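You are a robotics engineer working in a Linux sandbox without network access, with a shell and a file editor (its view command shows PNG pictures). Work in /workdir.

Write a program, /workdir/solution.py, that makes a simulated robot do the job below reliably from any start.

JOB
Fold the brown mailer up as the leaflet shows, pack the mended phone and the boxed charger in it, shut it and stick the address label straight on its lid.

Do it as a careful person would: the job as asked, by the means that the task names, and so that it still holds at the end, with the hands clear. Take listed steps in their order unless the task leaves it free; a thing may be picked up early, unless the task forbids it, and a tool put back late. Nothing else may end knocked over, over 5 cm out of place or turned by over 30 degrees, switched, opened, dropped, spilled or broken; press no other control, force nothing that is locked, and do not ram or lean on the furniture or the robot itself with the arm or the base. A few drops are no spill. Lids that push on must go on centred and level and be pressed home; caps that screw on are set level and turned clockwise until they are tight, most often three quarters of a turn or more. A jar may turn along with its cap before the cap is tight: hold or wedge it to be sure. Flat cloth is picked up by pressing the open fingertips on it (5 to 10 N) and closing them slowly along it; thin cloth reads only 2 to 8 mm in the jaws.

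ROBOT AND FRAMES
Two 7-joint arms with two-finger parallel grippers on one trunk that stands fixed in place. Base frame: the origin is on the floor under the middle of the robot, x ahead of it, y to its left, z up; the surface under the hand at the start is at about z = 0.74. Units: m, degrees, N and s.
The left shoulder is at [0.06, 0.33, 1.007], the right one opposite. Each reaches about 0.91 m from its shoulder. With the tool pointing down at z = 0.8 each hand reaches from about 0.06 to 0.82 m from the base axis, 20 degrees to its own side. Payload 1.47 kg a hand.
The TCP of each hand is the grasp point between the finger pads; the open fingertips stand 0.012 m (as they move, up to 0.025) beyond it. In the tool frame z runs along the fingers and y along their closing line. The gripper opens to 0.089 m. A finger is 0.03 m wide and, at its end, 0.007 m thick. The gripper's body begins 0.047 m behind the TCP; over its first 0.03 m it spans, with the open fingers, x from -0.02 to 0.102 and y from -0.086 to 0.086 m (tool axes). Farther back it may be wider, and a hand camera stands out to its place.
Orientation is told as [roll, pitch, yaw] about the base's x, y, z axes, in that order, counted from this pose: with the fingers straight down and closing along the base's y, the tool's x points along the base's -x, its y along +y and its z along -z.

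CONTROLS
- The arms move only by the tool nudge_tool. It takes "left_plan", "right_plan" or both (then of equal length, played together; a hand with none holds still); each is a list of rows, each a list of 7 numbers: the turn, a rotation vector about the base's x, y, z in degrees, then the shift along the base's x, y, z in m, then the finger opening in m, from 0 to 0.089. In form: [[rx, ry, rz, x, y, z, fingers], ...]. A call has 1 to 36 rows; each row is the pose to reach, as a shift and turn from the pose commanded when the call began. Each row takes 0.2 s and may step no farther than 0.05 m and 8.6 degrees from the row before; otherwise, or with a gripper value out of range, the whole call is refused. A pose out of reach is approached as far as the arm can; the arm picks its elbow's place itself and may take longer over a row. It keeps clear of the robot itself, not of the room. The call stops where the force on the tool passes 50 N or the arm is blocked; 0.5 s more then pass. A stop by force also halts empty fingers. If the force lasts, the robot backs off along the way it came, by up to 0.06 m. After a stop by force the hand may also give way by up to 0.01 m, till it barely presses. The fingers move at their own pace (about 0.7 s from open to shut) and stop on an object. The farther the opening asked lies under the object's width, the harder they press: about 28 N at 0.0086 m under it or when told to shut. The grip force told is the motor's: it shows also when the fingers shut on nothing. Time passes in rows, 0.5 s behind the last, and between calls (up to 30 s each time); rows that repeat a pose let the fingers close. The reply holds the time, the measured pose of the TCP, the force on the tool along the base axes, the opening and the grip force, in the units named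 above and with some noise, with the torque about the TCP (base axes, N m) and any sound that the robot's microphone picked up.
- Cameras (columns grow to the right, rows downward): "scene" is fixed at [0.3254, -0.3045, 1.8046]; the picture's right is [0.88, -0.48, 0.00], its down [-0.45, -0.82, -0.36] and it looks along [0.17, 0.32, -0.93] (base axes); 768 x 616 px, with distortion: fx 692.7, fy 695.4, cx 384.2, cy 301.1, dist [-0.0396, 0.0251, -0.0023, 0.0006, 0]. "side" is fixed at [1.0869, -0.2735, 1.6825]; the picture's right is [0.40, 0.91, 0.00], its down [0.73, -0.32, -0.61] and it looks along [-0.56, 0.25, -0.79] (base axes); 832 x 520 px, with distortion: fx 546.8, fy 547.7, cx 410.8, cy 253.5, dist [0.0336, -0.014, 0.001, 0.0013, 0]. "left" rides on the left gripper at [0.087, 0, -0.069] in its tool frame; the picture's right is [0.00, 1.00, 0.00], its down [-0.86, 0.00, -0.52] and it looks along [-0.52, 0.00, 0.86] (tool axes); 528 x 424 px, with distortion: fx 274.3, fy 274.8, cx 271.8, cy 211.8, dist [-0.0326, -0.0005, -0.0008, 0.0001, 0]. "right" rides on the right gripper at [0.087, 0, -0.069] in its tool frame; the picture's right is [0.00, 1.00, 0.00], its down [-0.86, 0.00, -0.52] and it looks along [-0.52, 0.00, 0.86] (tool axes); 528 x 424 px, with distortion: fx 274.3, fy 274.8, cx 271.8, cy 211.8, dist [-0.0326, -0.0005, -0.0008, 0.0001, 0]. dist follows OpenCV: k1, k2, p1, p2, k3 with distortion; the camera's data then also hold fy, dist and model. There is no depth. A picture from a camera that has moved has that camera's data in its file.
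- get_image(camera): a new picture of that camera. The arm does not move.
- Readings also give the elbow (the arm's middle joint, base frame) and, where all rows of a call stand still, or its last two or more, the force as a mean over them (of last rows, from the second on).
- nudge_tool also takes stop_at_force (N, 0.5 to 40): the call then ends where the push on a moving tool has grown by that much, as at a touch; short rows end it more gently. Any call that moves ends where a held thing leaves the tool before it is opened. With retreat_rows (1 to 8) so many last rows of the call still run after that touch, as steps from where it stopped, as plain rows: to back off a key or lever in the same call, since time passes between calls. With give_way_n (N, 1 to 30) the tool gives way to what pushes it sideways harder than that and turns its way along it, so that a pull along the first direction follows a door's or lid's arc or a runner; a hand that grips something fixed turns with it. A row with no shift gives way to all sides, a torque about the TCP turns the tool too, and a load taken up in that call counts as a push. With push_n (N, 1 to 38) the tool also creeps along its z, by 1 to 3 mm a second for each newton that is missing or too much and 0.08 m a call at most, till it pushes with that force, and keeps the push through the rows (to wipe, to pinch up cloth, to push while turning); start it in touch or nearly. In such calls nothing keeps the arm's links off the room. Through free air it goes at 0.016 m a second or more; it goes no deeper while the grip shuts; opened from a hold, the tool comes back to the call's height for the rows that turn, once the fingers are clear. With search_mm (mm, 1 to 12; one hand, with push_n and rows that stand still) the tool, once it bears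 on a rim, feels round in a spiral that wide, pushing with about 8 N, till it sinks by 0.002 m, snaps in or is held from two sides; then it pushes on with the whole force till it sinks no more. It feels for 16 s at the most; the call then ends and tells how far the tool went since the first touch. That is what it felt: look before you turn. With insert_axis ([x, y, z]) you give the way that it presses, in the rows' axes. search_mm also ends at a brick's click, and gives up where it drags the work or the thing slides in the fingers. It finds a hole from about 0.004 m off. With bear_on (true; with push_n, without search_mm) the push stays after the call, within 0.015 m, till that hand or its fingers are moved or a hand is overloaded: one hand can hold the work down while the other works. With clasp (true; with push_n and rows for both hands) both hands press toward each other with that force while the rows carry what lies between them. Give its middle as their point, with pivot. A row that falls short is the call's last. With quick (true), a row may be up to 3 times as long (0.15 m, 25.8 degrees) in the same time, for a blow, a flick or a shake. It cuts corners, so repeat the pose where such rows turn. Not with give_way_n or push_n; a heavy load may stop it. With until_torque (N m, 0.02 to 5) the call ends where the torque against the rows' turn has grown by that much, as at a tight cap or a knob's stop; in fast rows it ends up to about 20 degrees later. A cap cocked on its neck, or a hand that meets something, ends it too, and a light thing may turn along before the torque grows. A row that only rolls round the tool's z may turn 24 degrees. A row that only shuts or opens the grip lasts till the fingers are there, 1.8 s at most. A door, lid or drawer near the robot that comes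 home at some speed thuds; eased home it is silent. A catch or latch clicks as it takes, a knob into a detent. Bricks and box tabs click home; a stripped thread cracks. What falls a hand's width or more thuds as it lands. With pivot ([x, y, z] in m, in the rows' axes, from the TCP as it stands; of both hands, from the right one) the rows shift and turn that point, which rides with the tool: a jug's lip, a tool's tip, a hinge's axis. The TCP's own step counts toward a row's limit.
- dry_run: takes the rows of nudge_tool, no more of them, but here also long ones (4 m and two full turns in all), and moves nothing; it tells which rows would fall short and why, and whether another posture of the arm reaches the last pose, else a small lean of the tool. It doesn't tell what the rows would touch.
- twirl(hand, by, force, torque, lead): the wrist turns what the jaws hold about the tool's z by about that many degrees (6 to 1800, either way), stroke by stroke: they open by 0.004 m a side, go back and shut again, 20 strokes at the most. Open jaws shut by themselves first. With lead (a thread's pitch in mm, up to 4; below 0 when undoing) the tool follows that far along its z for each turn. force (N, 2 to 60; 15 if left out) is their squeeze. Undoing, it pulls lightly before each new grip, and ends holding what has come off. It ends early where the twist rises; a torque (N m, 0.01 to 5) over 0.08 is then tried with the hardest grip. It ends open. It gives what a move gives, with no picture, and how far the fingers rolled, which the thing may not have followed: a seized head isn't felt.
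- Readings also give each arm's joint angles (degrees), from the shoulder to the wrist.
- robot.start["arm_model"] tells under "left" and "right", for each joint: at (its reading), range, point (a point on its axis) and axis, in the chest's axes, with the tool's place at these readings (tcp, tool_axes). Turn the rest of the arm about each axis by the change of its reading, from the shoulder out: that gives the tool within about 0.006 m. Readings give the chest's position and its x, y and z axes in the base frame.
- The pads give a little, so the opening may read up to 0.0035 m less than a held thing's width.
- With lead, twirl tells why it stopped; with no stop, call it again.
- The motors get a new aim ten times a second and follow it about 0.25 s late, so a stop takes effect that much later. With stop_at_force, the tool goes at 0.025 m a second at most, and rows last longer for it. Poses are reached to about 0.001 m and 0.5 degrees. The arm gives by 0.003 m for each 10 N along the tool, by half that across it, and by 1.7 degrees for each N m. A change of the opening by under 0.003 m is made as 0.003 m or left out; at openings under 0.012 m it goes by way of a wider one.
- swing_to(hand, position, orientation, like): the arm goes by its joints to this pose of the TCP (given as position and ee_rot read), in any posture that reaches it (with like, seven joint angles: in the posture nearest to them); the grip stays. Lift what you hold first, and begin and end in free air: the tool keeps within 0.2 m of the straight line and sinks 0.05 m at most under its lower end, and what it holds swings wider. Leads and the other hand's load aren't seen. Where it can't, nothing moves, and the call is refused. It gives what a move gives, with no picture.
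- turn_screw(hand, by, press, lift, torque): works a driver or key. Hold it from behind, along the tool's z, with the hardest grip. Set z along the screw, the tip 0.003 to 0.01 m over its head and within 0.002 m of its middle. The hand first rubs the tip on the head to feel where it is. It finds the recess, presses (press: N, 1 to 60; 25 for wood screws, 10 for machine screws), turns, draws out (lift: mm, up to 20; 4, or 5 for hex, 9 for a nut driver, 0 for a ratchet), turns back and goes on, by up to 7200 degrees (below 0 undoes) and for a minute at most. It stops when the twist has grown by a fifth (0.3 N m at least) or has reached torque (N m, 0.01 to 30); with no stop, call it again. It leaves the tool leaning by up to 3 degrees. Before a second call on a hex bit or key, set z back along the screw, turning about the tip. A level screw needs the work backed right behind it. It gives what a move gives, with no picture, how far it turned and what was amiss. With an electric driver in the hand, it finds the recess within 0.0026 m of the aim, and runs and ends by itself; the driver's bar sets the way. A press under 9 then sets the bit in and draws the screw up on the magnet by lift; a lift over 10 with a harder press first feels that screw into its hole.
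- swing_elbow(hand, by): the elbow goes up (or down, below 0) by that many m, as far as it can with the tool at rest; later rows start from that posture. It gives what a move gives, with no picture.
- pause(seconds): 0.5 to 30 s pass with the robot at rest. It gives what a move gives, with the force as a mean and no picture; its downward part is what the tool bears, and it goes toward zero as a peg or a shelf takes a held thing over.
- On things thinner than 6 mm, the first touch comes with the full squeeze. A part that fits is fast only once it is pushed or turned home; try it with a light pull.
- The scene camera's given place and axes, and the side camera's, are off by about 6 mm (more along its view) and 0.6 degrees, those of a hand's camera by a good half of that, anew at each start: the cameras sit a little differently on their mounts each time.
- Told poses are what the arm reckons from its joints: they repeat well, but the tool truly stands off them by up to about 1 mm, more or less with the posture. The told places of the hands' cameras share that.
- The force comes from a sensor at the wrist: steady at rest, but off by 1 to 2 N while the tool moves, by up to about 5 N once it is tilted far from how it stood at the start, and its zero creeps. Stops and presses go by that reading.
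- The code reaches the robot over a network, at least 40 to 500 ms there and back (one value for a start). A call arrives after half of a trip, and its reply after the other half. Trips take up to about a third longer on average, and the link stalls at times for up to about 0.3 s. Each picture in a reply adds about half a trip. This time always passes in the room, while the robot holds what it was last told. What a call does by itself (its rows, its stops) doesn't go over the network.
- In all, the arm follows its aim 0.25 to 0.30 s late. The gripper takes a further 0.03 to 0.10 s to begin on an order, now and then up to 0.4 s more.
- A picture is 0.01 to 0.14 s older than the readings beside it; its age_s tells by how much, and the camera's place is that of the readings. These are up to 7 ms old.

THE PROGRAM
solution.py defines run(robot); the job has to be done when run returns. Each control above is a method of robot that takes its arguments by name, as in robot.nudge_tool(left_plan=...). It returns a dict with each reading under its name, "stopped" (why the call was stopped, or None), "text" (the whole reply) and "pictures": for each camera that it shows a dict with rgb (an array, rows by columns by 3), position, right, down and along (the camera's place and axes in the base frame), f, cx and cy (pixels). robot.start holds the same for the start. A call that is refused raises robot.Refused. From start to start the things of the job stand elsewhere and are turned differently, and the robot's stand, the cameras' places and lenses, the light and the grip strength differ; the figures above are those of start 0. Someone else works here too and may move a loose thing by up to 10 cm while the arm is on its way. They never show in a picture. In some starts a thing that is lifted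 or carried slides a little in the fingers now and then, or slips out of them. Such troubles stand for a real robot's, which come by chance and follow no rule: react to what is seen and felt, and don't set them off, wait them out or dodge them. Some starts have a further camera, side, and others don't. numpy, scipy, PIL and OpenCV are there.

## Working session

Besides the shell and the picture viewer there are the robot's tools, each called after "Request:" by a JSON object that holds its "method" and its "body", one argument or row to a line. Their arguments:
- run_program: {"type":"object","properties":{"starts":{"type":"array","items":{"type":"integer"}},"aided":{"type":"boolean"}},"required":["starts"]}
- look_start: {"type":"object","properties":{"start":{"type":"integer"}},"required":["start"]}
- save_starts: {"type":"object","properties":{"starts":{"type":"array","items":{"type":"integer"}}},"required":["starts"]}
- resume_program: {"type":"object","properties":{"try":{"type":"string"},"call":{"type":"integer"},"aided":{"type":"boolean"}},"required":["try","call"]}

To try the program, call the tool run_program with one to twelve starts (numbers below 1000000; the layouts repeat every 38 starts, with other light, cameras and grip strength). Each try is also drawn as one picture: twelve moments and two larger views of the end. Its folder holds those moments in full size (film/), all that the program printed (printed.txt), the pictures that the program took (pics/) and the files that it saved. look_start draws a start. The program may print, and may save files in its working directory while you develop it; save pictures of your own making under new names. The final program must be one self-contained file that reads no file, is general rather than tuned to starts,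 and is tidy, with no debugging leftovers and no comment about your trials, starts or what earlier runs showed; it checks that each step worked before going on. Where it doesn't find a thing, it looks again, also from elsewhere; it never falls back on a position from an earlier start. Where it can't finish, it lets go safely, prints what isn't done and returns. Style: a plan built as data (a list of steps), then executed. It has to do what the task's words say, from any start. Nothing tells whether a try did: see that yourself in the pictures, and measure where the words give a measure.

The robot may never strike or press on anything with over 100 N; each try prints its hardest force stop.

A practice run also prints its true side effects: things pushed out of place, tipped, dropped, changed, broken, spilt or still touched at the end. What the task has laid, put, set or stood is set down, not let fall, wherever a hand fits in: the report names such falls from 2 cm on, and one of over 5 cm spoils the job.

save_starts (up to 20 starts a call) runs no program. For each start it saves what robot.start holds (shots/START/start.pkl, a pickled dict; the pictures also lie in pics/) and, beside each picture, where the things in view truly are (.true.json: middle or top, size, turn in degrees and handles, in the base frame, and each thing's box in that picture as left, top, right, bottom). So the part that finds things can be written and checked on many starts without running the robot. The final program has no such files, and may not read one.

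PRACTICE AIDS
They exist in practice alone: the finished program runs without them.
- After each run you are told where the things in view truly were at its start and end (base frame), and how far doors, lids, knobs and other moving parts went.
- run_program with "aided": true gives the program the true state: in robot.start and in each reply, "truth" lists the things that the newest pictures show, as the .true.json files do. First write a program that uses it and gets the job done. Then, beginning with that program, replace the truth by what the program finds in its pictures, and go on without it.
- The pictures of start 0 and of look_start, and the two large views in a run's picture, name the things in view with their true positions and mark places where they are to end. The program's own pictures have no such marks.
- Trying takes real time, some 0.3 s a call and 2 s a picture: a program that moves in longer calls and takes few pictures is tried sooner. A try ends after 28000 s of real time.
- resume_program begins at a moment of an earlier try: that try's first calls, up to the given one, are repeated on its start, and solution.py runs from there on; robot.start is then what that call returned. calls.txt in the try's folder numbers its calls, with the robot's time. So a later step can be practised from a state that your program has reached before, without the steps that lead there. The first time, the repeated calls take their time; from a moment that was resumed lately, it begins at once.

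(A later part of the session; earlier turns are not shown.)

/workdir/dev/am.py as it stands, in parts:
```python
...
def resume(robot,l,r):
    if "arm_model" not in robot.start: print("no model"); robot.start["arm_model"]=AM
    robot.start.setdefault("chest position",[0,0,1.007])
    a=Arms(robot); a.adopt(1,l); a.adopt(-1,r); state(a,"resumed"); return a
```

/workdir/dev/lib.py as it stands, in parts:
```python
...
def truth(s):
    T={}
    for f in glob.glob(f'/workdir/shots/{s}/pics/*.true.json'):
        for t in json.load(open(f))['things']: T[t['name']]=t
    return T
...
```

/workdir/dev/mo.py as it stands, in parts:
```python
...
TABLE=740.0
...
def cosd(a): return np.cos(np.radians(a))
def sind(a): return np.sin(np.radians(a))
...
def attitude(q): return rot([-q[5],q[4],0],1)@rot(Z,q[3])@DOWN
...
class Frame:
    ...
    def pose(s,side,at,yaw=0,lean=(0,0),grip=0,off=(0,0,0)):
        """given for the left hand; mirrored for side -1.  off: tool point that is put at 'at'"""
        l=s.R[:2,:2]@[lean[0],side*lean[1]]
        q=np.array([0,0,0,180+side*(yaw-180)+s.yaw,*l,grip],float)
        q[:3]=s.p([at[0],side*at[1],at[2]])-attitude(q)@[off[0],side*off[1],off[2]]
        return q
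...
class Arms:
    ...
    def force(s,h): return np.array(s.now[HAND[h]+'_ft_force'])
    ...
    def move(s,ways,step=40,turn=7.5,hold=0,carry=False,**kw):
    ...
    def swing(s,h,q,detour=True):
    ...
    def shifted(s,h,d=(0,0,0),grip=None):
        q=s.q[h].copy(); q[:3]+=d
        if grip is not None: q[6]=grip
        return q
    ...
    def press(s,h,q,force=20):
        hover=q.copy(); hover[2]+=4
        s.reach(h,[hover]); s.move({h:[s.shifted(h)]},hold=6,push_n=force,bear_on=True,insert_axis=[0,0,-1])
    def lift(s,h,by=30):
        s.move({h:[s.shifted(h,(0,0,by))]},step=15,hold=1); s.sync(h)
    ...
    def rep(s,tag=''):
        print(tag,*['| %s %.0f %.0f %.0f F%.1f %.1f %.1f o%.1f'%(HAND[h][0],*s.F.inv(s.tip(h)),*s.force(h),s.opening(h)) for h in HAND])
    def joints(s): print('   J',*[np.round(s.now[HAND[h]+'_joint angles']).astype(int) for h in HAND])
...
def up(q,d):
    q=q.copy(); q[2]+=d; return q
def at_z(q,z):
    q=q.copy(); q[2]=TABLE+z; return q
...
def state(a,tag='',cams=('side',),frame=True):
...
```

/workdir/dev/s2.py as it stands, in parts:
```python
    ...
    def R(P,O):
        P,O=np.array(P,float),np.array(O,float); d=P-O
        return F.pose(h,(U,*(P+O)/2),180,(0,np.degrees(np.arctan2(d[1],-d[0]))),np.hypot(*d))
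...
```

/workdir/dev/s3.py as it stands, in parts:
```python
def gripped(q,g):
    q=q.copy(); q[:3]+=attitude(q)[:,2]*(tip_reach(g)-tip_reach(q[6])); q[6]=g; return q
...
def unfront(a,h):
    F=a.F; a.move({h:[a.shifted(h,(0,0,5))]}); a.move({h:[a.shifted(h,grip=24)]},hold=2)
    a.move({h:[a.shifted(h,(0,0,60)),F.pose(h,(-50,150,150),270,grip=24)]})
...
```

Request:
{"method": "resume_program", "body": {
  "try": "071_start5",
  "call": 228,
  "aided": true
}}

```text
start 5: the program ran to its end; ended at 397 s after 27 calls; force stops 0; side effects: post box front is still touched; picture: runs/072_start5/film.png
truly, at the start (base frame, m): brown mailer middle [0.543, 0.072, 0.741], turned -89.0 degrees; mended phone middle [0.687, -0.282, 0.754], turned 139.0 degrees; brown mailer inside top [0.547, 0.072, 0.743], turned -89.0 degrees; boxed charger middle [0.764, -0.194, 0.756], turned 139.0 degrees; address label middle [0.672, 0.381, 0.815], turned -55.0 degrees; brown mailer left front ear middle [0.461, 0.183, 0.741], turned to -0.0 degrees (shut 90.0, open 0.0); brown mailer front wall middle [0.461, 0.071, 0.741], turned to 0.0 degrees (shut 90.0, open 0.0); brown mailer left outer wall middle [0.541, 0.196, 0.741], turned to -0.0 degrees (shut 90.0, open 0.0); brown mailer left wall top middle [0.541, 0.229, 0.741], turned to -0.0 degrees (shut 90.0, open 0.0); brown mailer left inner wall middle [0.54, 0.262, 0.741], turned to -0.0 degrees (shut 90.0, open 0.0); brown mailer left back ear middle [0.622, 0.185, 0.741], turned to 0.0 degrees (shut 90.0, open 0.0); brown mailer right front ear middle [0.463, -0.042, 0.741], turned to -0.0 degrees (shut 90.0, open 0.0); brown mailer back wall middle [0.625, 0.073, 0.741], turned to -0.0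 degrees (shut 90.0, open 0.0); brown mailer right outer wall middle [0.544, -0.052, 0.741], turned to -0.0 degrees (shut 90.0, open 0.0); brown mailer right wall top middle [0.544, -0.086, 0.741], turned to -0.0 degrees (shut 90.0, open 0.0); brown mailer left lid wing middle [0.704, 0.178, 0.741], turned to 0.0 degrees (shut 90.0, open 0.0)
truly, at the end (base frame, m): brown mailer middle [0.511, -0.001, 0.742], turned -89.0 degrees; mended phone middle [0.687, -0.282, 0.754], turned 139.0 degrees; brown mailer inside top [0.515, -0.001, 0.743], turned -89.0 degrees; boxed charger middle [0.764, -0.194, 0.756], turned 139.0 degrees; address label middle [0.672, 0.381, 0.815], turned -55.0 degrees; brown mailer left wall top middle [0.509, 0.089, 0.802], turned to 92.7 degrees (shut 90.0, open 0.0); brown mailer front wall middle [0.459, -0.002, 0.772], turned to 90.0 degrees (shut 90.0, open 0.0); brown mailer left inner wall middle [0.509, 0.085, 0.773], turned to 86.7 degrees (shut 90.0, open 0.0); brown mailer left outer wall middle [0.509, 0.092, 0.772], turned to 89.6 degrees (shut 90.0, open 0.0); brown mailer tuck flap middle [0.631, 0.0, 0.896], turned to 56.0 degrees (shut 90.0, open 0.0); brown mailer back wall middle [0.562, -0.001, 0.772], turned to 90.9 degrees (shut 90.0, open 0.0); brown mailer right lid wing middle [0.584, -0.081, 0.853], turned to 93.3 degrees (shut 90.0, open 0.0); brown mailer left lid wing middle [0.582, 0.08, 0.853], turned to 93.1 degrees (shut 90.0, open 0.0); brown mailer lid middle [0.598, 0.0, 0.836], turned to -48.9 degrees (shut 90.0, open 0.0); brown mailer right front ear middle [0.483, -0.092, 0.771], turned to 89.4 degrees (shut 90.0, open 0.0); brown mailer right inner wall middle [0.512, -0.088, 0.773], turned to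 86.5 degrees (shut 90.0, open 0.0)
truly, parts that move: brown mailer left front ear turns from 90 (shut) to 0 (open) degrees: -0 at the start, -0 to 89.5 on the way, 89.4 at the end; brown mailer front wall turns from 90 (shut) to 0 (open) degrees: 0 at the start, 0 to 91.3 on the way, 90 at the end; brown mailer left outer wall turns from 90 (shut) to 0 (open) degrees: -0 at the start, -0 to 89.6 on the way, 89.6 at the end; brown mailer left wall top turns from 90 (shut) to 0 (open) degrees: -0 at the start, -0 to 94.1 on the way, 92.7 at the end; brown mailer left inner wall turns from 90 (shut) to 0 (open) degrees: -0 at the start, -0 to 86.7 on the way, 86.7 at the end; brown mailer left back ear turns from 90 (shut) to 0 (open) degrees: 0 at the start, 0 to 89.5 on the way, 89.4 at the end; brown mailer right front ear turns from 90 (shut) to 0 (open) degrees: -0 at the start, -0 to 89.5 on the way, 89.4 at the end; brown mailer back wall turns from 90 (shut) to 0 (open) degrees: -0 at the start, -0 to 91.1 on the way, 90.9 at the end
## resumed [0.507, 0.0, 0.742] -90.0 0 F=90 lfe=89 rfe=89 lbe=89 lo=90 lt=93 li=86 ro=90 rt=93 ri=86 lw=93
## held [0.508, -0.001, 0.742] -90.0 0 F=91 B=90 lfe=90 lbe=89 lo=90 lt=93 li=86 rt=93 lw=93
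behind | l -51 54 39 F-4.4 3.3 20.7 o2.8 | r 73 -129 107 F0.0 -0.3 0.2 o0.0
120 | l -50 54 38 F-4.0 2.9 20.7 o2.8 | r 40 -75 106 F-0.2 -1.2 0.8 o40.9
## 120 [0.509, -0.001, 0.742] -90.0 0 F=90 lfe=90 lbe=89 lo=90 lt=93 li=86 ro=90 rt=93 ri=86 rw=116
flat | l -50 54 38 F-4.2 3.9 21.2 o3.2 | r 53 -67 106 F0.9 -6.5 1.0 o5.9
## flat [0.51, 0.0, 0.742] -89.0 0 F=90 lfe=90 lbe=89 lo=90 lt=93 li=86 rt=93 ri=86 lw=93 rw=172
## wing [0.51, -0.001, 0.742] -89.0 0 F=90 B=90 lfe=89 rfe=89 lbe=89 lo=90 lt=93 li=87 rt=93 lw=93 rw=93
pinch | l -51 54 38 F-3.0 2.7 20.2 o3.2 | r 54 -46 175 F-0.2 0.4 0.1 o3.2
## pinch [0.51, -0.001, 0.742] -89.0 0 F=90 B=90 lid=-2 lfe=89 rfe=89 lo=90 lt=93 li=87 lw=93 rw=93
half | l -51 54 38 F-2.9 2.6 19.7 o3.2 | r 128 -46 143 F-0.1 -0.3 5.8 o2.8
## half [0.511, -0.001, 0.741] -89.0 0 F=90 B=86 lid=-42 tuck=46 lfe=89 rfe=89 lo=90 lt=93 li=87 lw=93 rw=93
back | l -51 54 38 F-2.8 2.5 19.5 o3.2 | r 148 -46 68 F3.1 -0.1 3.2 o3.2
## back [0.51, -0.001, 0.741] -89.0 0 F=90 B=90 lid=-93 tuck=110 lfe=89 rfe=89 lo=90 lt=93 li=87 lw=93 rw=93
## tuck [0.511, -0.001, 0.742] -89.0 0 F=90 B=91 lid=-49 tuck=56 lfe=89 rfe=89 lo=90 lt=93 li=87 lw=93 rw=93
   J [ 53  18 -18 125  10  37 118] [ 31  25  -3  87  -4  59 118]
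```

```bash
cd /workdir; tail -1 runs/072_start5/calls.txt
python3 - <<'E'
import json,glob
f=sorted(glob.glob('/workdir/shots/5/pics/*scene.true.json'))[0]
for t in json.load(open(f)):
    if isinstance(t,dict) and not t['name'].startswith('brown mailer '): print(t)
E
cat >> dev/s3.py <<'E'
def pack(a,name,across,width,tip,low):
    h=-1; F=a.F; state(a,'',('scene','side'),frame=False); t=a.T[name]; c=1000*np.array(t['centre'])
    yaw=(t['yaw']+across-90-70)%180+70; end=90 if yaw<180 else 270
    G=lambda z,g:np.array([c[0],c[1],TABLE+z,yaw,0,0,g],float)
    a.move({h:[at_z(a.q[h],max(150,a.q[h][2]-TABLE)),G(150,width+22),G(40,width+22)]},hold=1); a.joints()
    a.move({h:[G(tip,width+22)]},step=15,hold=1); f0=a.force(h)
    a.move({h:[gripped(G(tip,width),width-12)]},hold=3); a.rep('grip')
    def B(u,v,z,g=width-12):
        return gripped(np.array([*F.p((u,v,z)),end+F.yaw,0,0,width]),g)
    a.move({h:[gripped(G(60,width),width-12),B(-20,-200,120),B(-10,0,120),B(0,0,70)]},carry=True,hold=2); a.rep('over'); print('weight',a.force(h)-f0); a.joints()
    a.move({h:[B(0,0,low+12)]},step=15,carry=True,hold=1)
    a.move({h:[B(0,0,low-4)]},step=4,carry=True,stop_at_force=3); a.rep('down'); state(a,'down',frame=False)
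    a.move({h:[a.shifted(h,(0,0,1))]}); a.move({h:[gripped(a.q[h],width+6)]},hold=2); a.rep('open')
    a.move({h:[a.shifted(h,(0,0,20)),B(-5,0,120,width+6),B(-20,-200,150,width+6)]},step=25); state(a,'packed',('side','scene'))
    print(a.T.get(name))
def touching(F,h,point,normal,yaw,lean,grip=0):
    """pose whose fingertips just touch, at point, a face with this outward normal (all in the mailer's left-hand axes)"""
    q=F.pose(h,point,yaw,lean,grip); n=F.R@[normal[0],h*normal[1],normal[2]]
    c=np.array([[x,y*(grip/2+6.5),0] for x in(-15,15) for y in(-1,1)])@attitude(q).T; d=c@n
    w=np.exp((d.min()-d)/2); q[:3]-=w@c/w.sum(); return q
def lid_at(t,r,n=0): return np.array([52-r*sind(t)+n*cosd(t),62.5+r*cosd(t)+n*sind(t)])
def shut(a):
    F=a.F
    def Lid(t,r=75,n=1.5,v=68):
        p=lid_at(t,r,n); return touching(F,-1,(p[0],v,p[1]),(cosd(t),0,sind(t)),270,(0,50))
    def Tuck(t,k,r=45,n=1.5):
        d=t+k; p=lid_at(t,100)+r*np.array([-sind(d),cosd(d)])+n*np.array([cosd(d),sind(d)])
        return touching(F,1,(p[0],-20,p[1]),(cosd(d),0,sind(d)),180,(-45,0),10)
    E=F.pose(1,(-51.5,-10,62.5),180,(-45,0),60)
    a.swing(1,F.pose(1,(-90,10,130),180,(-45,0)))
    a.move({1:[up(E,40),up(E,12)],-1:[F.pose(-1,(110,180,150),270,(0,50)),Lid(-49,75,35,150)]}); a.press(1,E,12); a.rep('edge'); F=state(a,'edge')
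    a.move({-1:[Lid(-49,75,35)]+[Lid(t) for t in range(-49,36,7)]},step=14,hold=1); a.rep('35'); state(a,'35',frame=False); a.joints()
    a.lift(1,8)
    a.move({1:[F.pose(1,(-105,-20,95),180,(-45,0),10),F.pose(1,(-115,-20,150),180,(-45,0),10)]})
    a.move({-1:[Lid(t) for t in (42,48,52)],1:[a.q[1],Tuck(52,45),Tuck(52,45)]},step=14,hold=1); a.rep('52'); state(a,'52',frame=False)
    a.move({1:[Tuck(52,k) for k in range(52,115,7)]+[Tuck(52,114)]},step=8,hold=1); a.rep('tuck'); state(a,'tuck',frame=False)
    a.move({-1:[Lid(t) for t in (56,60,64)],1:[Tuck(56,114,42),Tuck(60,113,37),Tuck(64,111,31)]},step=5,hold=1); a.rep('64'); state(a,'64',frame=False)
    a.move({-1:[Lid(t) for t in (67,72,78,84,90)],1:[a.shifted(1,(-6,0,6)),a.shifted(1,(-30,0,20))]},step=6,hold=2); a.rep('90'); state(a,'90',frame=False)
    a.move({-1:[Lid(96)]},step=3,hold=2); a.rep('96'); state(a,'96',frame=False)
    a.move({-1:[a.shifted(-1,(0,0,25)),F.pose(-1,(0,170,170),270,(0,30))]},step=15,hold=5); state(a,'shut',('side','scene'))
E
cat > dev/x.py <<'E'
def run(robot):
    a=resume(robot,270,270); F=a.F
    unfront(a,1); a.move({1:[F.pose(1,(-50,200,180),270)],-1:[F.pose(-1,(90,200,220),270)]}); state(a,'free')
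    pack(a,'mended phone',0,58,11,17); pack(a,'boxed charger',90,36,12,25); shut(a)
E
dev/mk
```

```text
255 397.0 s get_image
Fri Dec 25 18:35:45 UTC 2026
```

```bash
cd /workdir; python3 - <<'E'
import sys; sys.path.insert(0,'dev')
from lib import *
T=truth(5)
for k in (T if isinstance(T,dict) else {}):
    if not k.startswith('brown mailer '): print(T[k])
E
```

```text
{'name': 'brown mailer', 'centre': [0.543, 0.072, 0.741], 'size': [0.186, 0.103, 0.003], 'yaw': -89.0, 'tilt': 0, 'foot_top_z': [0.74, 0.743], 'box': [151, 163, 279, 225]}
{'name': 'mended phone', 'centre': [0.687, -0.282, 0.754], 'size': [0.058, 0.128, 0.016], 'yaw': 139.0, 'tilt': 0, 'foot_top_z': [0.746, 0.762], 'box': [-9, 241, 73, 297]}
{'name': 'boxed charger', 'centre': [0.764, -0.194, 0.756], 'size': [0.07, 0.036, 0.02], 'yaw': 139.0, 'tilt': 0, 'foot_top_z': [0.746, 0.766], 'box': [75, 283, 112, 319]}
{'name': 'address label', 'centre': [0.672, 0.381, 0.815], 'size': [0.089, 0.046, 0.0], 'yaw': -55.0, 'tilt': 0, 'foot_top_z': [0.815, 0.816], 'box': [422, 271, 450, 297]}
```

```bash
cd /workdir; ls; ls dev; wc -l dev/*.py solution.py; cat dev/mk; cat dev/x.py; nproc; free -g
```

```text
dev
pics
runs
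shots
solution.py
start0
am.py
base.py
e1.py
e10.py
e2.py
e3.py
e3b.py
e4.py
e5.py
e6.py
e7.py
e8.py
e9.py
edge0.py
edges.json
fake.py
geo.py
kin.py
lay.py
leaf.png
lib.py
m.png
mk
mo.py
mont.py
o.py
o2.py
s1.py
s2.py
s3.py
summ.py
t1.py
t2.py
x.py
x069.py
    5 dev/am.py
  103 dev/base.py
   15 dev/e1.py
    6 dev/e10.py
   14 dev/e2.py
   23 dev/e3.py
   22 dev/e3b.py
   25 dev/e4.py
   33 dev/e5.py
   29 dev/e6.py
   41 dev/e7.py
   29 dev/e8.py
   15 dev/e9.py
   16 dev/edge0.py
   69 dev/fake.py
   23 dev/geo.py
   29 dev/kin.py
   28 dev/lay.py
   24 dev/lib.py
  157 dev/mo.py
   13 dev/mont.py
    5 dev/o.py
   11 dev/o2.py
   83 dev/s1.py
   45 dev/s2.py
   72 dev/s3.py
   15 dev/summ.py
   21 dev/t1.py
   11 dev/t2.py
    4 dev/x.py
   26 dev/x069.py
  366 solution.py
 1378 total
#!/bin/sh
cd /workdir; cat dev/mo.py dev/s1.py dev/s2.py dev/s3.py dev/am.py dev/x.py > solution.py; python3 -c "compile(open('solution.py').read(),'s','exec')"; date
def run(robot):
    a=resume(robot,270,270); F=a.F
    unfront(a,1); a.move({1:[F.pose(1,(-50,200,180),270)],-1:[F.pose(-1,(90,200,220),270)]}); state(a,'free')
    pack(a,'mended phone',0,58,11,17); pack(a,'boxed charger',90,36,12,25); shut(a)
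2
               total        used        free      shared  buff/cache   available
Mem:               3           0           3           0           0           3
Swap:              0           0           0
```

```bash
cd /workdir; cat dev/mo.py
```

```text
import numpy as np, cv2, time, re
from collections import namedtuple
from scipy.spatial.transform import Rotation as Rot
TABLE=740.0
X,Y,Z=np.eye(3)
DOWN=np.diag([-1.,1.,-1.])
HAND={1:'left',-1:'right'}
def rot(axis,deg): return Rot.from_rotvec(np.asarray(axis,float)*np.radians(deg)).as_matrix()
def cosd(a): return np.cos(np.radians(a))
def sind(a): return np.sin(np.radians(a))
def tip_reach(g): return np.interp(g,[0,4,15,30,50,70,89],[24.1,24.5,25.2,24.8,22.9,18.7,12.3])
# pose vector: tip x,y,z (mm), yaw, lean toward x, lean toward y (deg), opening (mm)
def attitude(q): return rot([-q[5],q[4],0],1)@rot(Z,q[3])@DOWN
def tcp(q):
    R=attitude(q); return q[:3]-R[:,2]*tip_reach(q[6]),R
def angle(A,B): return np.degrees(Rot.from_matrix(A@B.T).magnitude())
def pose_like(q,tip,R):
    q=q.copy(); q[:3]=tip; u=-R[:,2]
    q[4:6]=u[:2]/max(np.hypot(*u[:2]),1e-9)*np.degrees(np.arccos(np.clip(u[2],-1,1)))
    M=rot([-q[5],q[4],0],-1)@R@DOWN; q[3]+=(np.degrees(np.arctan2(M[1,0],M[0,0]))-q[3]+180)%360-180
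    return q
def turned(q,about,axis,deg):
    M=rot(axis,deg); return pose_like(q,about+M@(q[:3]-about),M@attitude(q))
class Frame:
    def __init__(s,x,y,yaw): s.o=np.array([x,y,TABLE]); s.yaw=yaw; s.R=rot(Z,yaw)
    def p(s,u): return s.o+np.asarray(u,float)@s.R.T
    def inv(s,p): return (np.asarray(p)-s.o)@s.R
    def pose(s,side,at,yaw=0,lean=(0,0),grip=0,off=(0,0,0)):
        """given for the left hand; mirrored for side -1.  off: tool point that is put at 'at'"""
        l=s.R[:2,:2]@[lean[0],side*lean[1]]
        q=np.array([0,0,0,180+side*(yaw-180)+s.yaw,*l,grip],float)
        q[:3]=s.p([at[0],side*at[1],at[2]])-attitude(q)@[off[0],side*off[1],off[2]]
        return q
HULL=np.array([(0,0,24),(0,60,-38),(0,-60,-38),(110,0,-70),(110,0,-104),(-62,0,-84),(38,52,-51),(-38,52,-51),(38,-52,-51),(-38,-52,-51)],float)
class Arms:
    def __init__(s,robot):
        s.r=robot; s.now=robot.start; s.q={}; s.aim={}; s.F=Frame(0,0,0)
        for h in HAND:
            s.q[h]=np.zeros(7)
            s.q[h][6]=min(89,1000*s.now[HAND[h]+'_opening'])
            s.q[h][6]*=s.q[h][6]>4; s.q[h][3]=180; s.sync(h)
    def measured(s,h): return 1000*np.array(s.now[HAND[h]+'_position']),Rot.from_euler('xyz',s.now[HAND[h]+'_ee_rot'],degrees=True).as_matrix()@DOWN
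    def opening(s,h): return 1000*s.now[HAND[h]+'_opening']
    def force(s,h): return np.array(s.now[HAND[h]+'_ft_force'])
    def tip(s,h):
        p,R=s.measured(h); return p+R[:,2]*tip_reach(s.opening(h))
    def sync(s,h):
        p,R=s.aim[h]=s.measured(h); s.q[h]=pose_like(s.q[h],p+R[:,2]*tip_reach(s.q[h][6]),R)
    def move(s,ways,step=40,turn=7.5,hold=0,carry=False,**kw):
        n=max(map(len,ways.values())); cur={h:s.q[h] for h in ways}; rows=[]
        for i in range(n):
            to={h:np.array(w[min(i,len(w)-1)],float) for h,w in ways.items()}
            need=max(max(np.linalg.norm(tcp(to[h])[0]-tcp(cur[h])[0])/step,np.linalg.norm(to[h][3:6]-cur[h][3:6])/turn) for h in ways)
            k=max(1,int(np.ceil(need-1e-6)))
            rows+=[{h:cur[h]+(to[h]-cur[h])*j/k for h in ways} for j in range(1,k+1)]; cur=to
        rows+=[rows[-1]]*hold
        while rows:
            n=next((i for i,r in enumerate(rows[:36]) if any(angle(attitude(r[h]),s.aim[h][1])>170 for h in ways)),36)
            part,rows=rows[:n],rows[n:]; plans={}
            for h in ways:
                p0,R0=s.aim[h]
                plans[HAND[h]+'_plan']=[[*np.degrees(Rot.from_matrix(tcp(r[h])[1]@R0.T).as_rotvec()).tolist(),*((tcp(r[h])[0]-p0)/1000).tolist(),float(np.clip(r[h][6],0,89))/1000] for r in part]
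            s.now=s.r.nudge_tool(**plans,**kw); why=s.now['stopped'] or ''
            for h in ways: s.q[h]=part[-1][h]; s.aim[h]=tcp(s.q[h])
            notes=[l for l in s.now['text'].split('\n') if not l.startswith(('clock','left_','right_','chest','left joints','right joints','stopped in row','stops so far','hardest'))]
            if notes: print('  note:',str(notes)[:300])
            if s.now['left_elbow'][1]>.42: print('  ELBOW',s.now['left_elbow'])
            short=any('short' in l for l in notes)
            if why or short or 'push_n' in kw:
                for h in ways: s.sync(h)
            if 'left the tool' in why and not carry:
                rest=part[int(re.search(r'row (\d+)',why).group(1))-1:]+rows
                return s.move({h:[r[h] for r in rest] for h in ways},step,turn,**kw)
            if why or short:
                if why and 'as was asked' not in why: print('  stopped:',why[:200])
                if 'blocked' in why or 'limit' in why: raise RuntimeError(why)
                return False
        return True
    def chain(s,h,joints):
        m=s.r.start['arm_model'][HAND[h]]; R=np.eye(3); t=np.array(s.r.start['chest position'],float); axes=[]; points=[]
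        for axis,point,at,j in zip(np.array(m['axis']),np.array(m['point']),m['at'],joints):
            axes.append(R@axis); points.append(R@point+t)
            M=rot(axis/np.linalg.norm(axis),j-at); t=t+R@(point-M@point); R=R@M
        return R@m['tcp']+t,R@np.array(m['tool_axes']).T,np.array(axes),np.array(points)
    def posture(s,h,q):
        p,R=tcp(q); free=[0,1,3,4,5,6]; found=[]
        for j5 in (0,90,-90):
            j=np.array([20,10,0,130,j5,50,0.])
            for _ in range(60):
                at,M,axes,points=s.chain(h,j); e=np.r_[p/1000-at,.2*Rot.from_matrix(R@M.T).as_rotvec()]
                if np.abs(e).max()<1e-3: break
                J=np.vstack([np.cross(axes,at-points).T,.2*axes.T])[:,free]
                d=J.T@np.linalg.solve(J@J.T+1e-4*np.eye(6),e)
                j[free]+=np.degrees(d)*min(1,.4/np.abs(d).max())
                j[[4,6]]=(j[[4,6]]+180)%360-180; j[[3,5]]=np.clip(j[[3,5]],(20,2),178)
            found.append((round(np.abs(e).max(),2),abs(j[4]),j.tolist()))
        return min(found)[2]
    def swing(s,h,q,detour=True):
        q=np.append(q[:6],s.q[h][6]); p,R=tcp(q); j0=np.array(s.now[HAND[h]+'_joint angles']); t0=s.now['clock']
        like=s.posture(h,q)
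        try: s.now=s.r.swing_to(hand=HAND[h],position=(p/1000).tolist(),orientation=Rot.from_matrix(R@DOWN).as_euler('xyz',degrees=True).tolist(),like=like)
        except s.r.Refused:
            if not detour: raise
            print('  detour'); s.swing(h,W.pose(h,(430,230,200),180),False); return s.swing(h,q,False)
        s.q[h]=q; s.aim[h]=p,R
        j1=np.array(s.now[HAND[h]+'_joint angles']); P=[];E=[]
        for t in np.linspace(0,1,12):
            at,M,_,pt=s.chain(h,j0+(j1-j0)*t); P.append(s.F.inv(1000*at+HULL@M.T)); E.append(pt[3,1]*h)
        P=np.concatenate(P); low=P[P[:,2]<225]
        print('  swing',HAND[h][0],'%.1fs'%(s.now['clock']-t0),np.round(j1).astype(int),'off%.0f'%np.abs(j1-like).max(),'err%.1f'%np.linalg.norm(s.measured(h)[0]-p),'zmin%.0f'%P[:,2].min(),'lidzone',int(((low[:,0]>40)&(np.abs(low[:,1])<140)).sum()),'elb%.2f'%max(E),s.now['stopped'] or '')
    def shifted(s,h,d=(0,0,0),grip=None):
        q=s.q[h].copy(); q[:3]+=d
        if grip is not None: q[6]=grip
        return q
    def reach(s,h,way,**kw):
        s.move({h:way},hold=1,**kw); s.sync(h)
    def press(s,h,q,force=20):
        hover=q.copy(); hover[2]+=4
        s.reach(h,[hover]); s.move({h:[s.shifted(h)]},hold=6,push_n=force,bear_on=True,insert_axis=[0,0,-1])
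    def lift(s,h,by=30):
        s.move({h:[s.shifted(h,(0,0,by))]},step=15,hold=1); s.sync(h)
    def look(s,cam):
        s.img=s.r.get_image(camera=cam); return s.img['pictures'][cam]
    def adopt(s,h,yaw):
        s.q[h][3]=180+h*(yaw-180); s.sync(h)
    def rep(s,tag=''):
        print(tag,*['| %s %.0f %.0f %.0f F%.1f %.1f %.1f o%.1f'%(HAND[h][0],*s.F.inv(s.tip(h)),*s.force(h),s.opening(h)) for h in HAND])
    def joints(s): print('   J',*[np.round(s.now[HAND[h]+'_joint angles']).astype(int) for h in HAND])
def lowest(q):
    c=np.array([[x,sy*(q[6]/2+y),0] for x in(-15,15) for sy in(-1,1) for y in(0,6.5)])
    return (c@attitude(q).T)[:,2].min()
def on(q,z):
    q=q.copy(); q[2]=TABLE+z-lowest(q); return q
def up(q,d):
    q=q.copy(); q[2]+=d; return q
def at_z(q,z):
    q=q.copy(); q[2]=TABLE+z; return q
def things(r): return {t['name']:t for t in r.get('truth',[])}
SH={'front wall':'F','back wall':'B','lid':'lid','tuck flap':'tuck','left front ear':'lfe','right front ear':'rfe','left back ear':'lbe','right back ear':'rbe','left outer wall':'lo','left wall top':'lt','left inner wall':'li','right outer wall':'ro','right wall top':'rt','right inner wall':'ri','left lid wing':'lw','right lid wing':'rw'}
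def true_frame(T):
    m=T['brown mailer']; yaw=m['yaw']+90
    pts=[(T['brown mailer '+k]['pivot'][:2],v) for k,v in (('left outer wall',(0,.0933)),('right outer wall',(0,-.0933)),('front wall',(-.0515,0)),('back wall',(.0515,0))) if 'brown mailer '+k in T]+[(m['centre'][:2],(0,0))]
    A=np.array([p for p,_ in pts]); B=np.array([v for _,v in pts])
    if np.ptp(B,axis=0).max()>0.15:
        a=A-A.mean(0); c=B-B.mean(0); yaw=np.degrees(np.arctan2((c[:,0]*a[:,1]-c[:,1]*a[:,0]).sum(),(a*c).sum()))
    o=1000*(A.mean(0)-rot(Z,yaw)[:2,:2]@B.mean(0))
    return Frame(o[0],o[1],yaw)
def state(a,tag='',cams=('side',),frame=True):
    T={}
    for c in cams:
        a.look(c); T.update(things(a.img))
    m=T.get('brown mailer',{})
    if frame and m: a.F=true_frame(T)
    a.A={v:T['brown mailer '+k]['now'] for k,v in SH.items() if 'brown mailer '+k in T}; a.T=T
    if tag: print('##',tag,m.get('centre'),m.get('yaw'),m.get('tilt'),' '.join('%s=%.0f'%kv for kv in a.A.items() if abs(kv[1])>1.5))
    return a.F
W=Frame(0,0,0)
```

```bash
cd /workdir; cat dev/s1.py dev/s2.py
```

```text
SV=42
def home(a,h): a.swing(h,W.pose(h,(430,230,230),180))
def park(a):
    for h in HAND: home(a,h)
def drag(a,goal,v=125):
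    for i in range(4):
        F=state(a,'drag')
        if abs(F.o[0]-goal.o[0])<3 and abs(F.yaw-goal.yaw)<1: break
        P=lambda F,h:F.pose(h,(20,v,3),180,grip=0)
        a.move({h:[up(P(F,h),100*(i==0)+20),up(P(F,h),4)] for h in HAND},hold=1)
        a.move({h:[a.shifted(h)] for h in HAND},hold=4,push_n=6)
        n=int(max(np.hypot(*(F.o-goal.o)[:2]),abs(F.yaw-goal.yaw)*2.2)/6)+1
        def Q(t,h):
            q=P(Frame(*(F.o+(goal.o-F.o)*t)[:2],F.yaw+(goal.yaw-F.yaw)*t),h); q[2]=a.q[h][2]; return q
        a.move({h:[Q(t,h) for t in np.linspace(0,1.1,n+1)[1:]] for h in HAND},hold=1,push_n=6)
        a.move({h:[a.shifted(h,(0,0,25))] for h in HAND},hold=1)
        for h in HAND: a.sync(h)
def arc(c,r,angles,sign=1,n=0):
    """points at r from the crease c=(u,z); angle 0 along sign*u; n outward of the panel"""
    return [(c[0]+sign*(r*cosd(t)+n*sind(t)),c[1]+r*sind(t)-n*cosd(t)) for t in angles]
def scoop(F,h,u,v,z,yaw=175,side=0): return F.pose(h,(u,v,z),yaw,(-45,side),off=(15,0,0))
def raise_base(a):
    F=a.F
    hold=on(F.pose(-1,(92,50,3),180,(10,0),50),3)
    S=lambda u,z:scoop(a.F,1,u,SV,z)
    a.move({h:[at_z(a.q[h],110)] for h in HAND}); a.swing(1,S(-70,110))
    a.move({-1:[up(hold,100),up(hold,20)],1:[S(-110,60),S(-125,30)]})
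    a.press(-1,hold,20); a.rep('hold'); state(a,'held')
    a.reach(1,[S(-125,-17)]); a.move({1:[S(-99,-17)]},hold=1)
    a.move({1:[S(*p) for p in arc((51.5,1.5),148,np.arange(0,96,5),-1,1.5)]},step=15,hold=1); a.rep('raised'); a.joints()
    a.move({1:[S(*p) for p in arc((51.5,1.5),148,np.arange(90,29,-6),-1,1.5)]+[S(-125,70)]},step=20); state(a,'up',frame=False)
def lay_base(a):
    a.lift(-1,30)
    P=lambda u,z:a.F.pose(-1,(u,50,z),180)
    a.move({-1:[P(92,150)]+[P(*p) for p in arc((51.5,1.5),85,np.arange(60,4,-5),-1,-8)],1:[a.q[1],scoop(a.F,1,-125,SV,30)]},step=20,hold=1); a.lift(-1,40); state(a,'laid')
def bend_back(a):
    F=a.F
    hold=on(F.pose(1,(-30,-20,3),-85,(-55,0)),3)
    a.move({-1:[at_z(a.q[-1],150),F.pose(-1,(40,170,190),180)],1:[at_z(a.q[1],110),scoop(F,1,-70,SV,115)]})
    a.swing(-1,F.pose(-1,(150,104,200),270)); a.swing(1,F.pose(1,(-50,20,130),-85,(-55,0)))
    a.move({1:[up(hold,40)]}); a.press(1,hold,22); a.rep('hold'); F=state(a,'held'); a.joints()
    def P(b,r=134,v=104): return F.pose(-1,(65.5+151*cosd(b),104,151*sind(b)-np.interp(b,(50,90),(32,17))) if b<90 else (59.5+r*cosd(b),v,r*sind(b)+2),270)
    a.reach(-1,[F.pose(-1,(200,104,150),270),F.pose(-1,(200,104,55),270)])
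    a.move({-1:[P(b) for b in np.arange(37,130,4)]+[P(128,100,60),P(130,54,25)]},step=15,hold=1)
    B=lambda u,z:F.pose(-1,(u,25,z),270)
    a.move({-1:[B(25,43),B(15,30)]},step=12,hold=1)
    a.move({-1:[B(10,30)]},step=1,hold=6,push_n=28); a.rep('pressed'); state(a,'bent',frame=False); a.lid_up=1
    a.move({-1:[B(18,38),B(35,50),B(70,55),B(150,55),F.pose(-1,(150,104,130),270),F.pose(-1,(140,200,200),270),F.pose(-1,(0,210,200),270)]},step=20,hold=1); state(a,'free',frame=False)
def base_hold(a,h,u=16,v=50):
    F=a.F
    a.swing(h,F.pose(h,(-10,200,200),5)); F=state(a,'hold?')
    hold=on(F.pose(h,(u,v,3),5,(0,0),44),3)
    a.move({h:[F.pose(h,(-12,v,120),5,grip=44),F.pose(h,(-8,v,75),5,grip=44),up(hold,20)]}); a.press(h,hold,20); a.rep('hold'); state(a,'held')
def base_free(a,h):
    F=a.F; a.lift(h,25); a.move({h:[F.pose(h,(-10,40,75),5,grip=44),F.pose(h,(-15,50,120),5,grip=44),F.pose(h,(-15,200,180),5)]})
def fold_front(a):
    F=a.F
    S=lambda u,z:scoop(a.F,1,u,SV,z)
    a.lift(1,25); a.move({1:[F.pose(1,(-70,20,130),-85,(-55,0))]}); a.swing(1,S(-75,115)); a.move({1:[S(-125,40)]})
    base_hold(a,-1)
    a.reach(1,[S(-125,-17)]); a.move({1:[S(-97,-17),S(-97,10)]},step=12)
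    A=lambda angles:[S(*p) for p in arc((-51.5,1.5),50,angles,-1,2)]
    a.move({1:A(np.arange(25,134,6))},step=12,hold=1); a.rep('130')
    a.move({1:[a.shifted(1,(6,0,-5))]},step=1,hold=4,push_n=24,insert_axis=[0,0,-1]); a.rep('pressed'); state(a,'bent',frame=False)
    a.move({1:A([125,110,95,80,65])+[S(-110,70),S(-95,95),F.pose(1,(-70,110,130),175,(-20,0)),F.pose(1,(-20,200,180),180)]}); state(a,'free')
def slide(a,h,goal):
    for i in range(4):
        F=a.F; d=goal.o-F.o
        if abs(d[0])<2.5 and abs(d[1])<15 and abs(F.yaw-goal.yaw)<1: break
        if i==0: a.sync(h); a.move({h:[a.shifted(h)]},hold=5,push_n=9); F=state(a,'eased'); d=goal.o-F.o
        q=turned(a.q[h],F.o,Z,1.2*(goal.yaw-F.yaw)); q[:2]+=1.1*d[:2]
        a.move({h:[q]},step=4,turn=1,hold=2,push_n=9); state(a,'slid')
    a.move({h:[a.shifted(h)]},hold=6,push_n=14,bear_on=True,insert_axis=[0,0,-1]); state(a,'held')
def ears(a,h):
    F=a.F
    def E(k,x,v,z=31,back=0): return F.pose(h,(k*(51.5-x),v,z),100+back,(-back,55-back/6),off=(15,0,0))
    a.swing(h,E(-1,40,190,160))
    for k,back in ((-1,0),(1,20)):
        way=[(-8,127),(10,124),(24,110,34),(34,91,38,back/4),(35,73,37,back*.6),(27,62,34,back),(15,56,31,back)]
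        a.move({h:[E(k,-30,150,70 if k<0 else 35),E(k,-32,127)]},hold=1)
        a.move({h:[E(k,*p) for p in way]},step=10,hold=2); a.rep('ear'); state(a,'ear',frame=False)
        a.move({h:[E(k,*way[5]),E(k,35,74,35,back*.6),E(k,38,84,80,back*.6),E(k,38,150,80)]},step=20); state(a,'free',frame=False)
    a.move({h:[E(-1,40,190,160)]})
def square(a,h,swing=True):
    F=a.F
    P=lambda z,g,v=96,u=0:F.pose(h,(u,v,z),270,grip=g)
    if swing: a.swing(h,F.pose(h,(-10,200,200),270)); F=state(a,'over')
    a.reach(h,[F.pose(h,(-25,100,150),270,grip=58),F.pose(h,(-10,97,85),270,grip=58),P(70,58)])
    a.move({h:[P(52,58,97,-3)]},step=5,hold=1); a.rep('touch'); state(a,'touch',frame=False)
    a.move({h:[P(46,46,97,-3),P(41,34,96,-4)]},step=2,hold=2); a.rep('closed'); state(a,'closed',frame=False)
    a.move({h:[P(36,22,95,-4),P(33,16,92,-5)]},step=2,hold=2); a.rep('closed'); state(a,'closed',frame=False)
    a.move({h:[P(30,16,82,-5)]},step=2,hold=2); a.rep('in'); state(a,'in',frame=False)
    a.sync(h); a.move({h:[a.shifted(h)]},hold=6,push_n=26,bear_on=True,insert_axis=[0,0,-1]); a.rep('bear'); state(a,'square')
def raise_flap(a,h):
    F=a.F
    S=lambda u,v,z:scoop(F,h,u,v,z,170,-14)
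    a.swing(h,S(-30,150,135))
    a.reach(h,[S(-60,146,80),S(-66,146,30),S(-66,146,-17)])
    A=lambda angles:[S(-36,v,z-14) for v,z in arc((93.3,1.5),53,angles,1,6)]
    a.move({h:[S(-38,146,-17)]+A(np.arange(5,81,5))},step=10,hold=1); a.rep('flap'); state(a,'flap',frame=False); a.joints()
    a.move({h:A([70,55,40,25])+[S(-75,146,20),S(-75,140,80),S(-60,140,150)]},step=25); state(a,'free',frame=False)
def unsquare(a,h):
    F=a.F; a.sync(h)
    a.move({h:[a.shifted(h,(0,0,30)),F.pose(h,(-10,90,100),270,grip=16),F.pose(h,(-25,110,160),270),F.pose(h,(-20,200,200),270)]},step=25)
def roll(a,h):
    F=a.F; U=6
    def R(P,O):
        P,O=np.array(P,float),np.array(O,float); d=P-O
        return F.pose(h,(U,*(P+O)/2),180,(0,np.degrees(np.arctan2(d[1],-d[0]))),np.hypot(*d))
    top=lambda f,r=30:(93.3-r*sind(f),62.5+r*cosd(f))
    L=lambda v,z,lean,g:F.pose(h,(U,v+g/2*cosd(lean),z-g/2*sind(lean)),180,(0,lean),g)
    a.swing(h,L(215,150,40,0)); state(a,'entry',frame=False)
    a.move({h:[L(235,100,40,0),L(228,32,40,0)]})
    a.move({h:[L(*p) for p in ((208,35,40,0),(196,56,42,0),(174,82,48,10),(152,99,54,25),(128,106,60,45),(104,96,60,45),(78,86,60,45))]},step=12,hold=1); a.rep('in'); state(a,'in',frame=False)
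    a.move({h:[R(top(60),(95,45)),R(top(90),(95,45)),R(top(105),(95,41)),R(top(120),(95,39)),R(top(135,31),(95,38)),R(top(146,30),(95,38))]},step=6,turn=6,hold=1); a.rep('roll'); state(a,'roll',frame=False)
def lock(a,h):
    F=a.F
    C=lambda z,v,l=0,g=89,yaw=200,u=12:F.pose(h,(u,v,z),yaw,(0,l),g,off=(15,g/2,0))
    a.move({h:[C(37,77,0,30,180,22),C(37,77,0,55,185,20),C(34,77),C(22,78,-3),C(18,87,-7),C(15,94,-8)]},step=7,turn=4,hold=2); a.rep('lead'); state(a,'lead',frame=False)
    a.move({h:[C(-16,95,-8)]},step=3,hold=2); a.rep('locked'); state(a,'locked',frame=False)
    a.move({h:[C(-4,88,-4)]},step=4,hold=1); a.rep('hold')
def run(robot):
    a=Arms(robot); edge=EDGE
    park(a); drag(a,Frame(edge+80,0,0))
    raise_base(a); lay_base(a); bend_back(a); fold_front(a); slide(a,-1,Frame(edge+28,-20,0))
    ears(a,1); raise_flap(a,1); base_free(a,-1); base_hold(a,1,0,36); slide(a,1,Frame(edge+28,0,0))
    ears(a,-1); raise_flap(a,-1); base_free(a,1)
    square(a,1); roll(a,-1)
```

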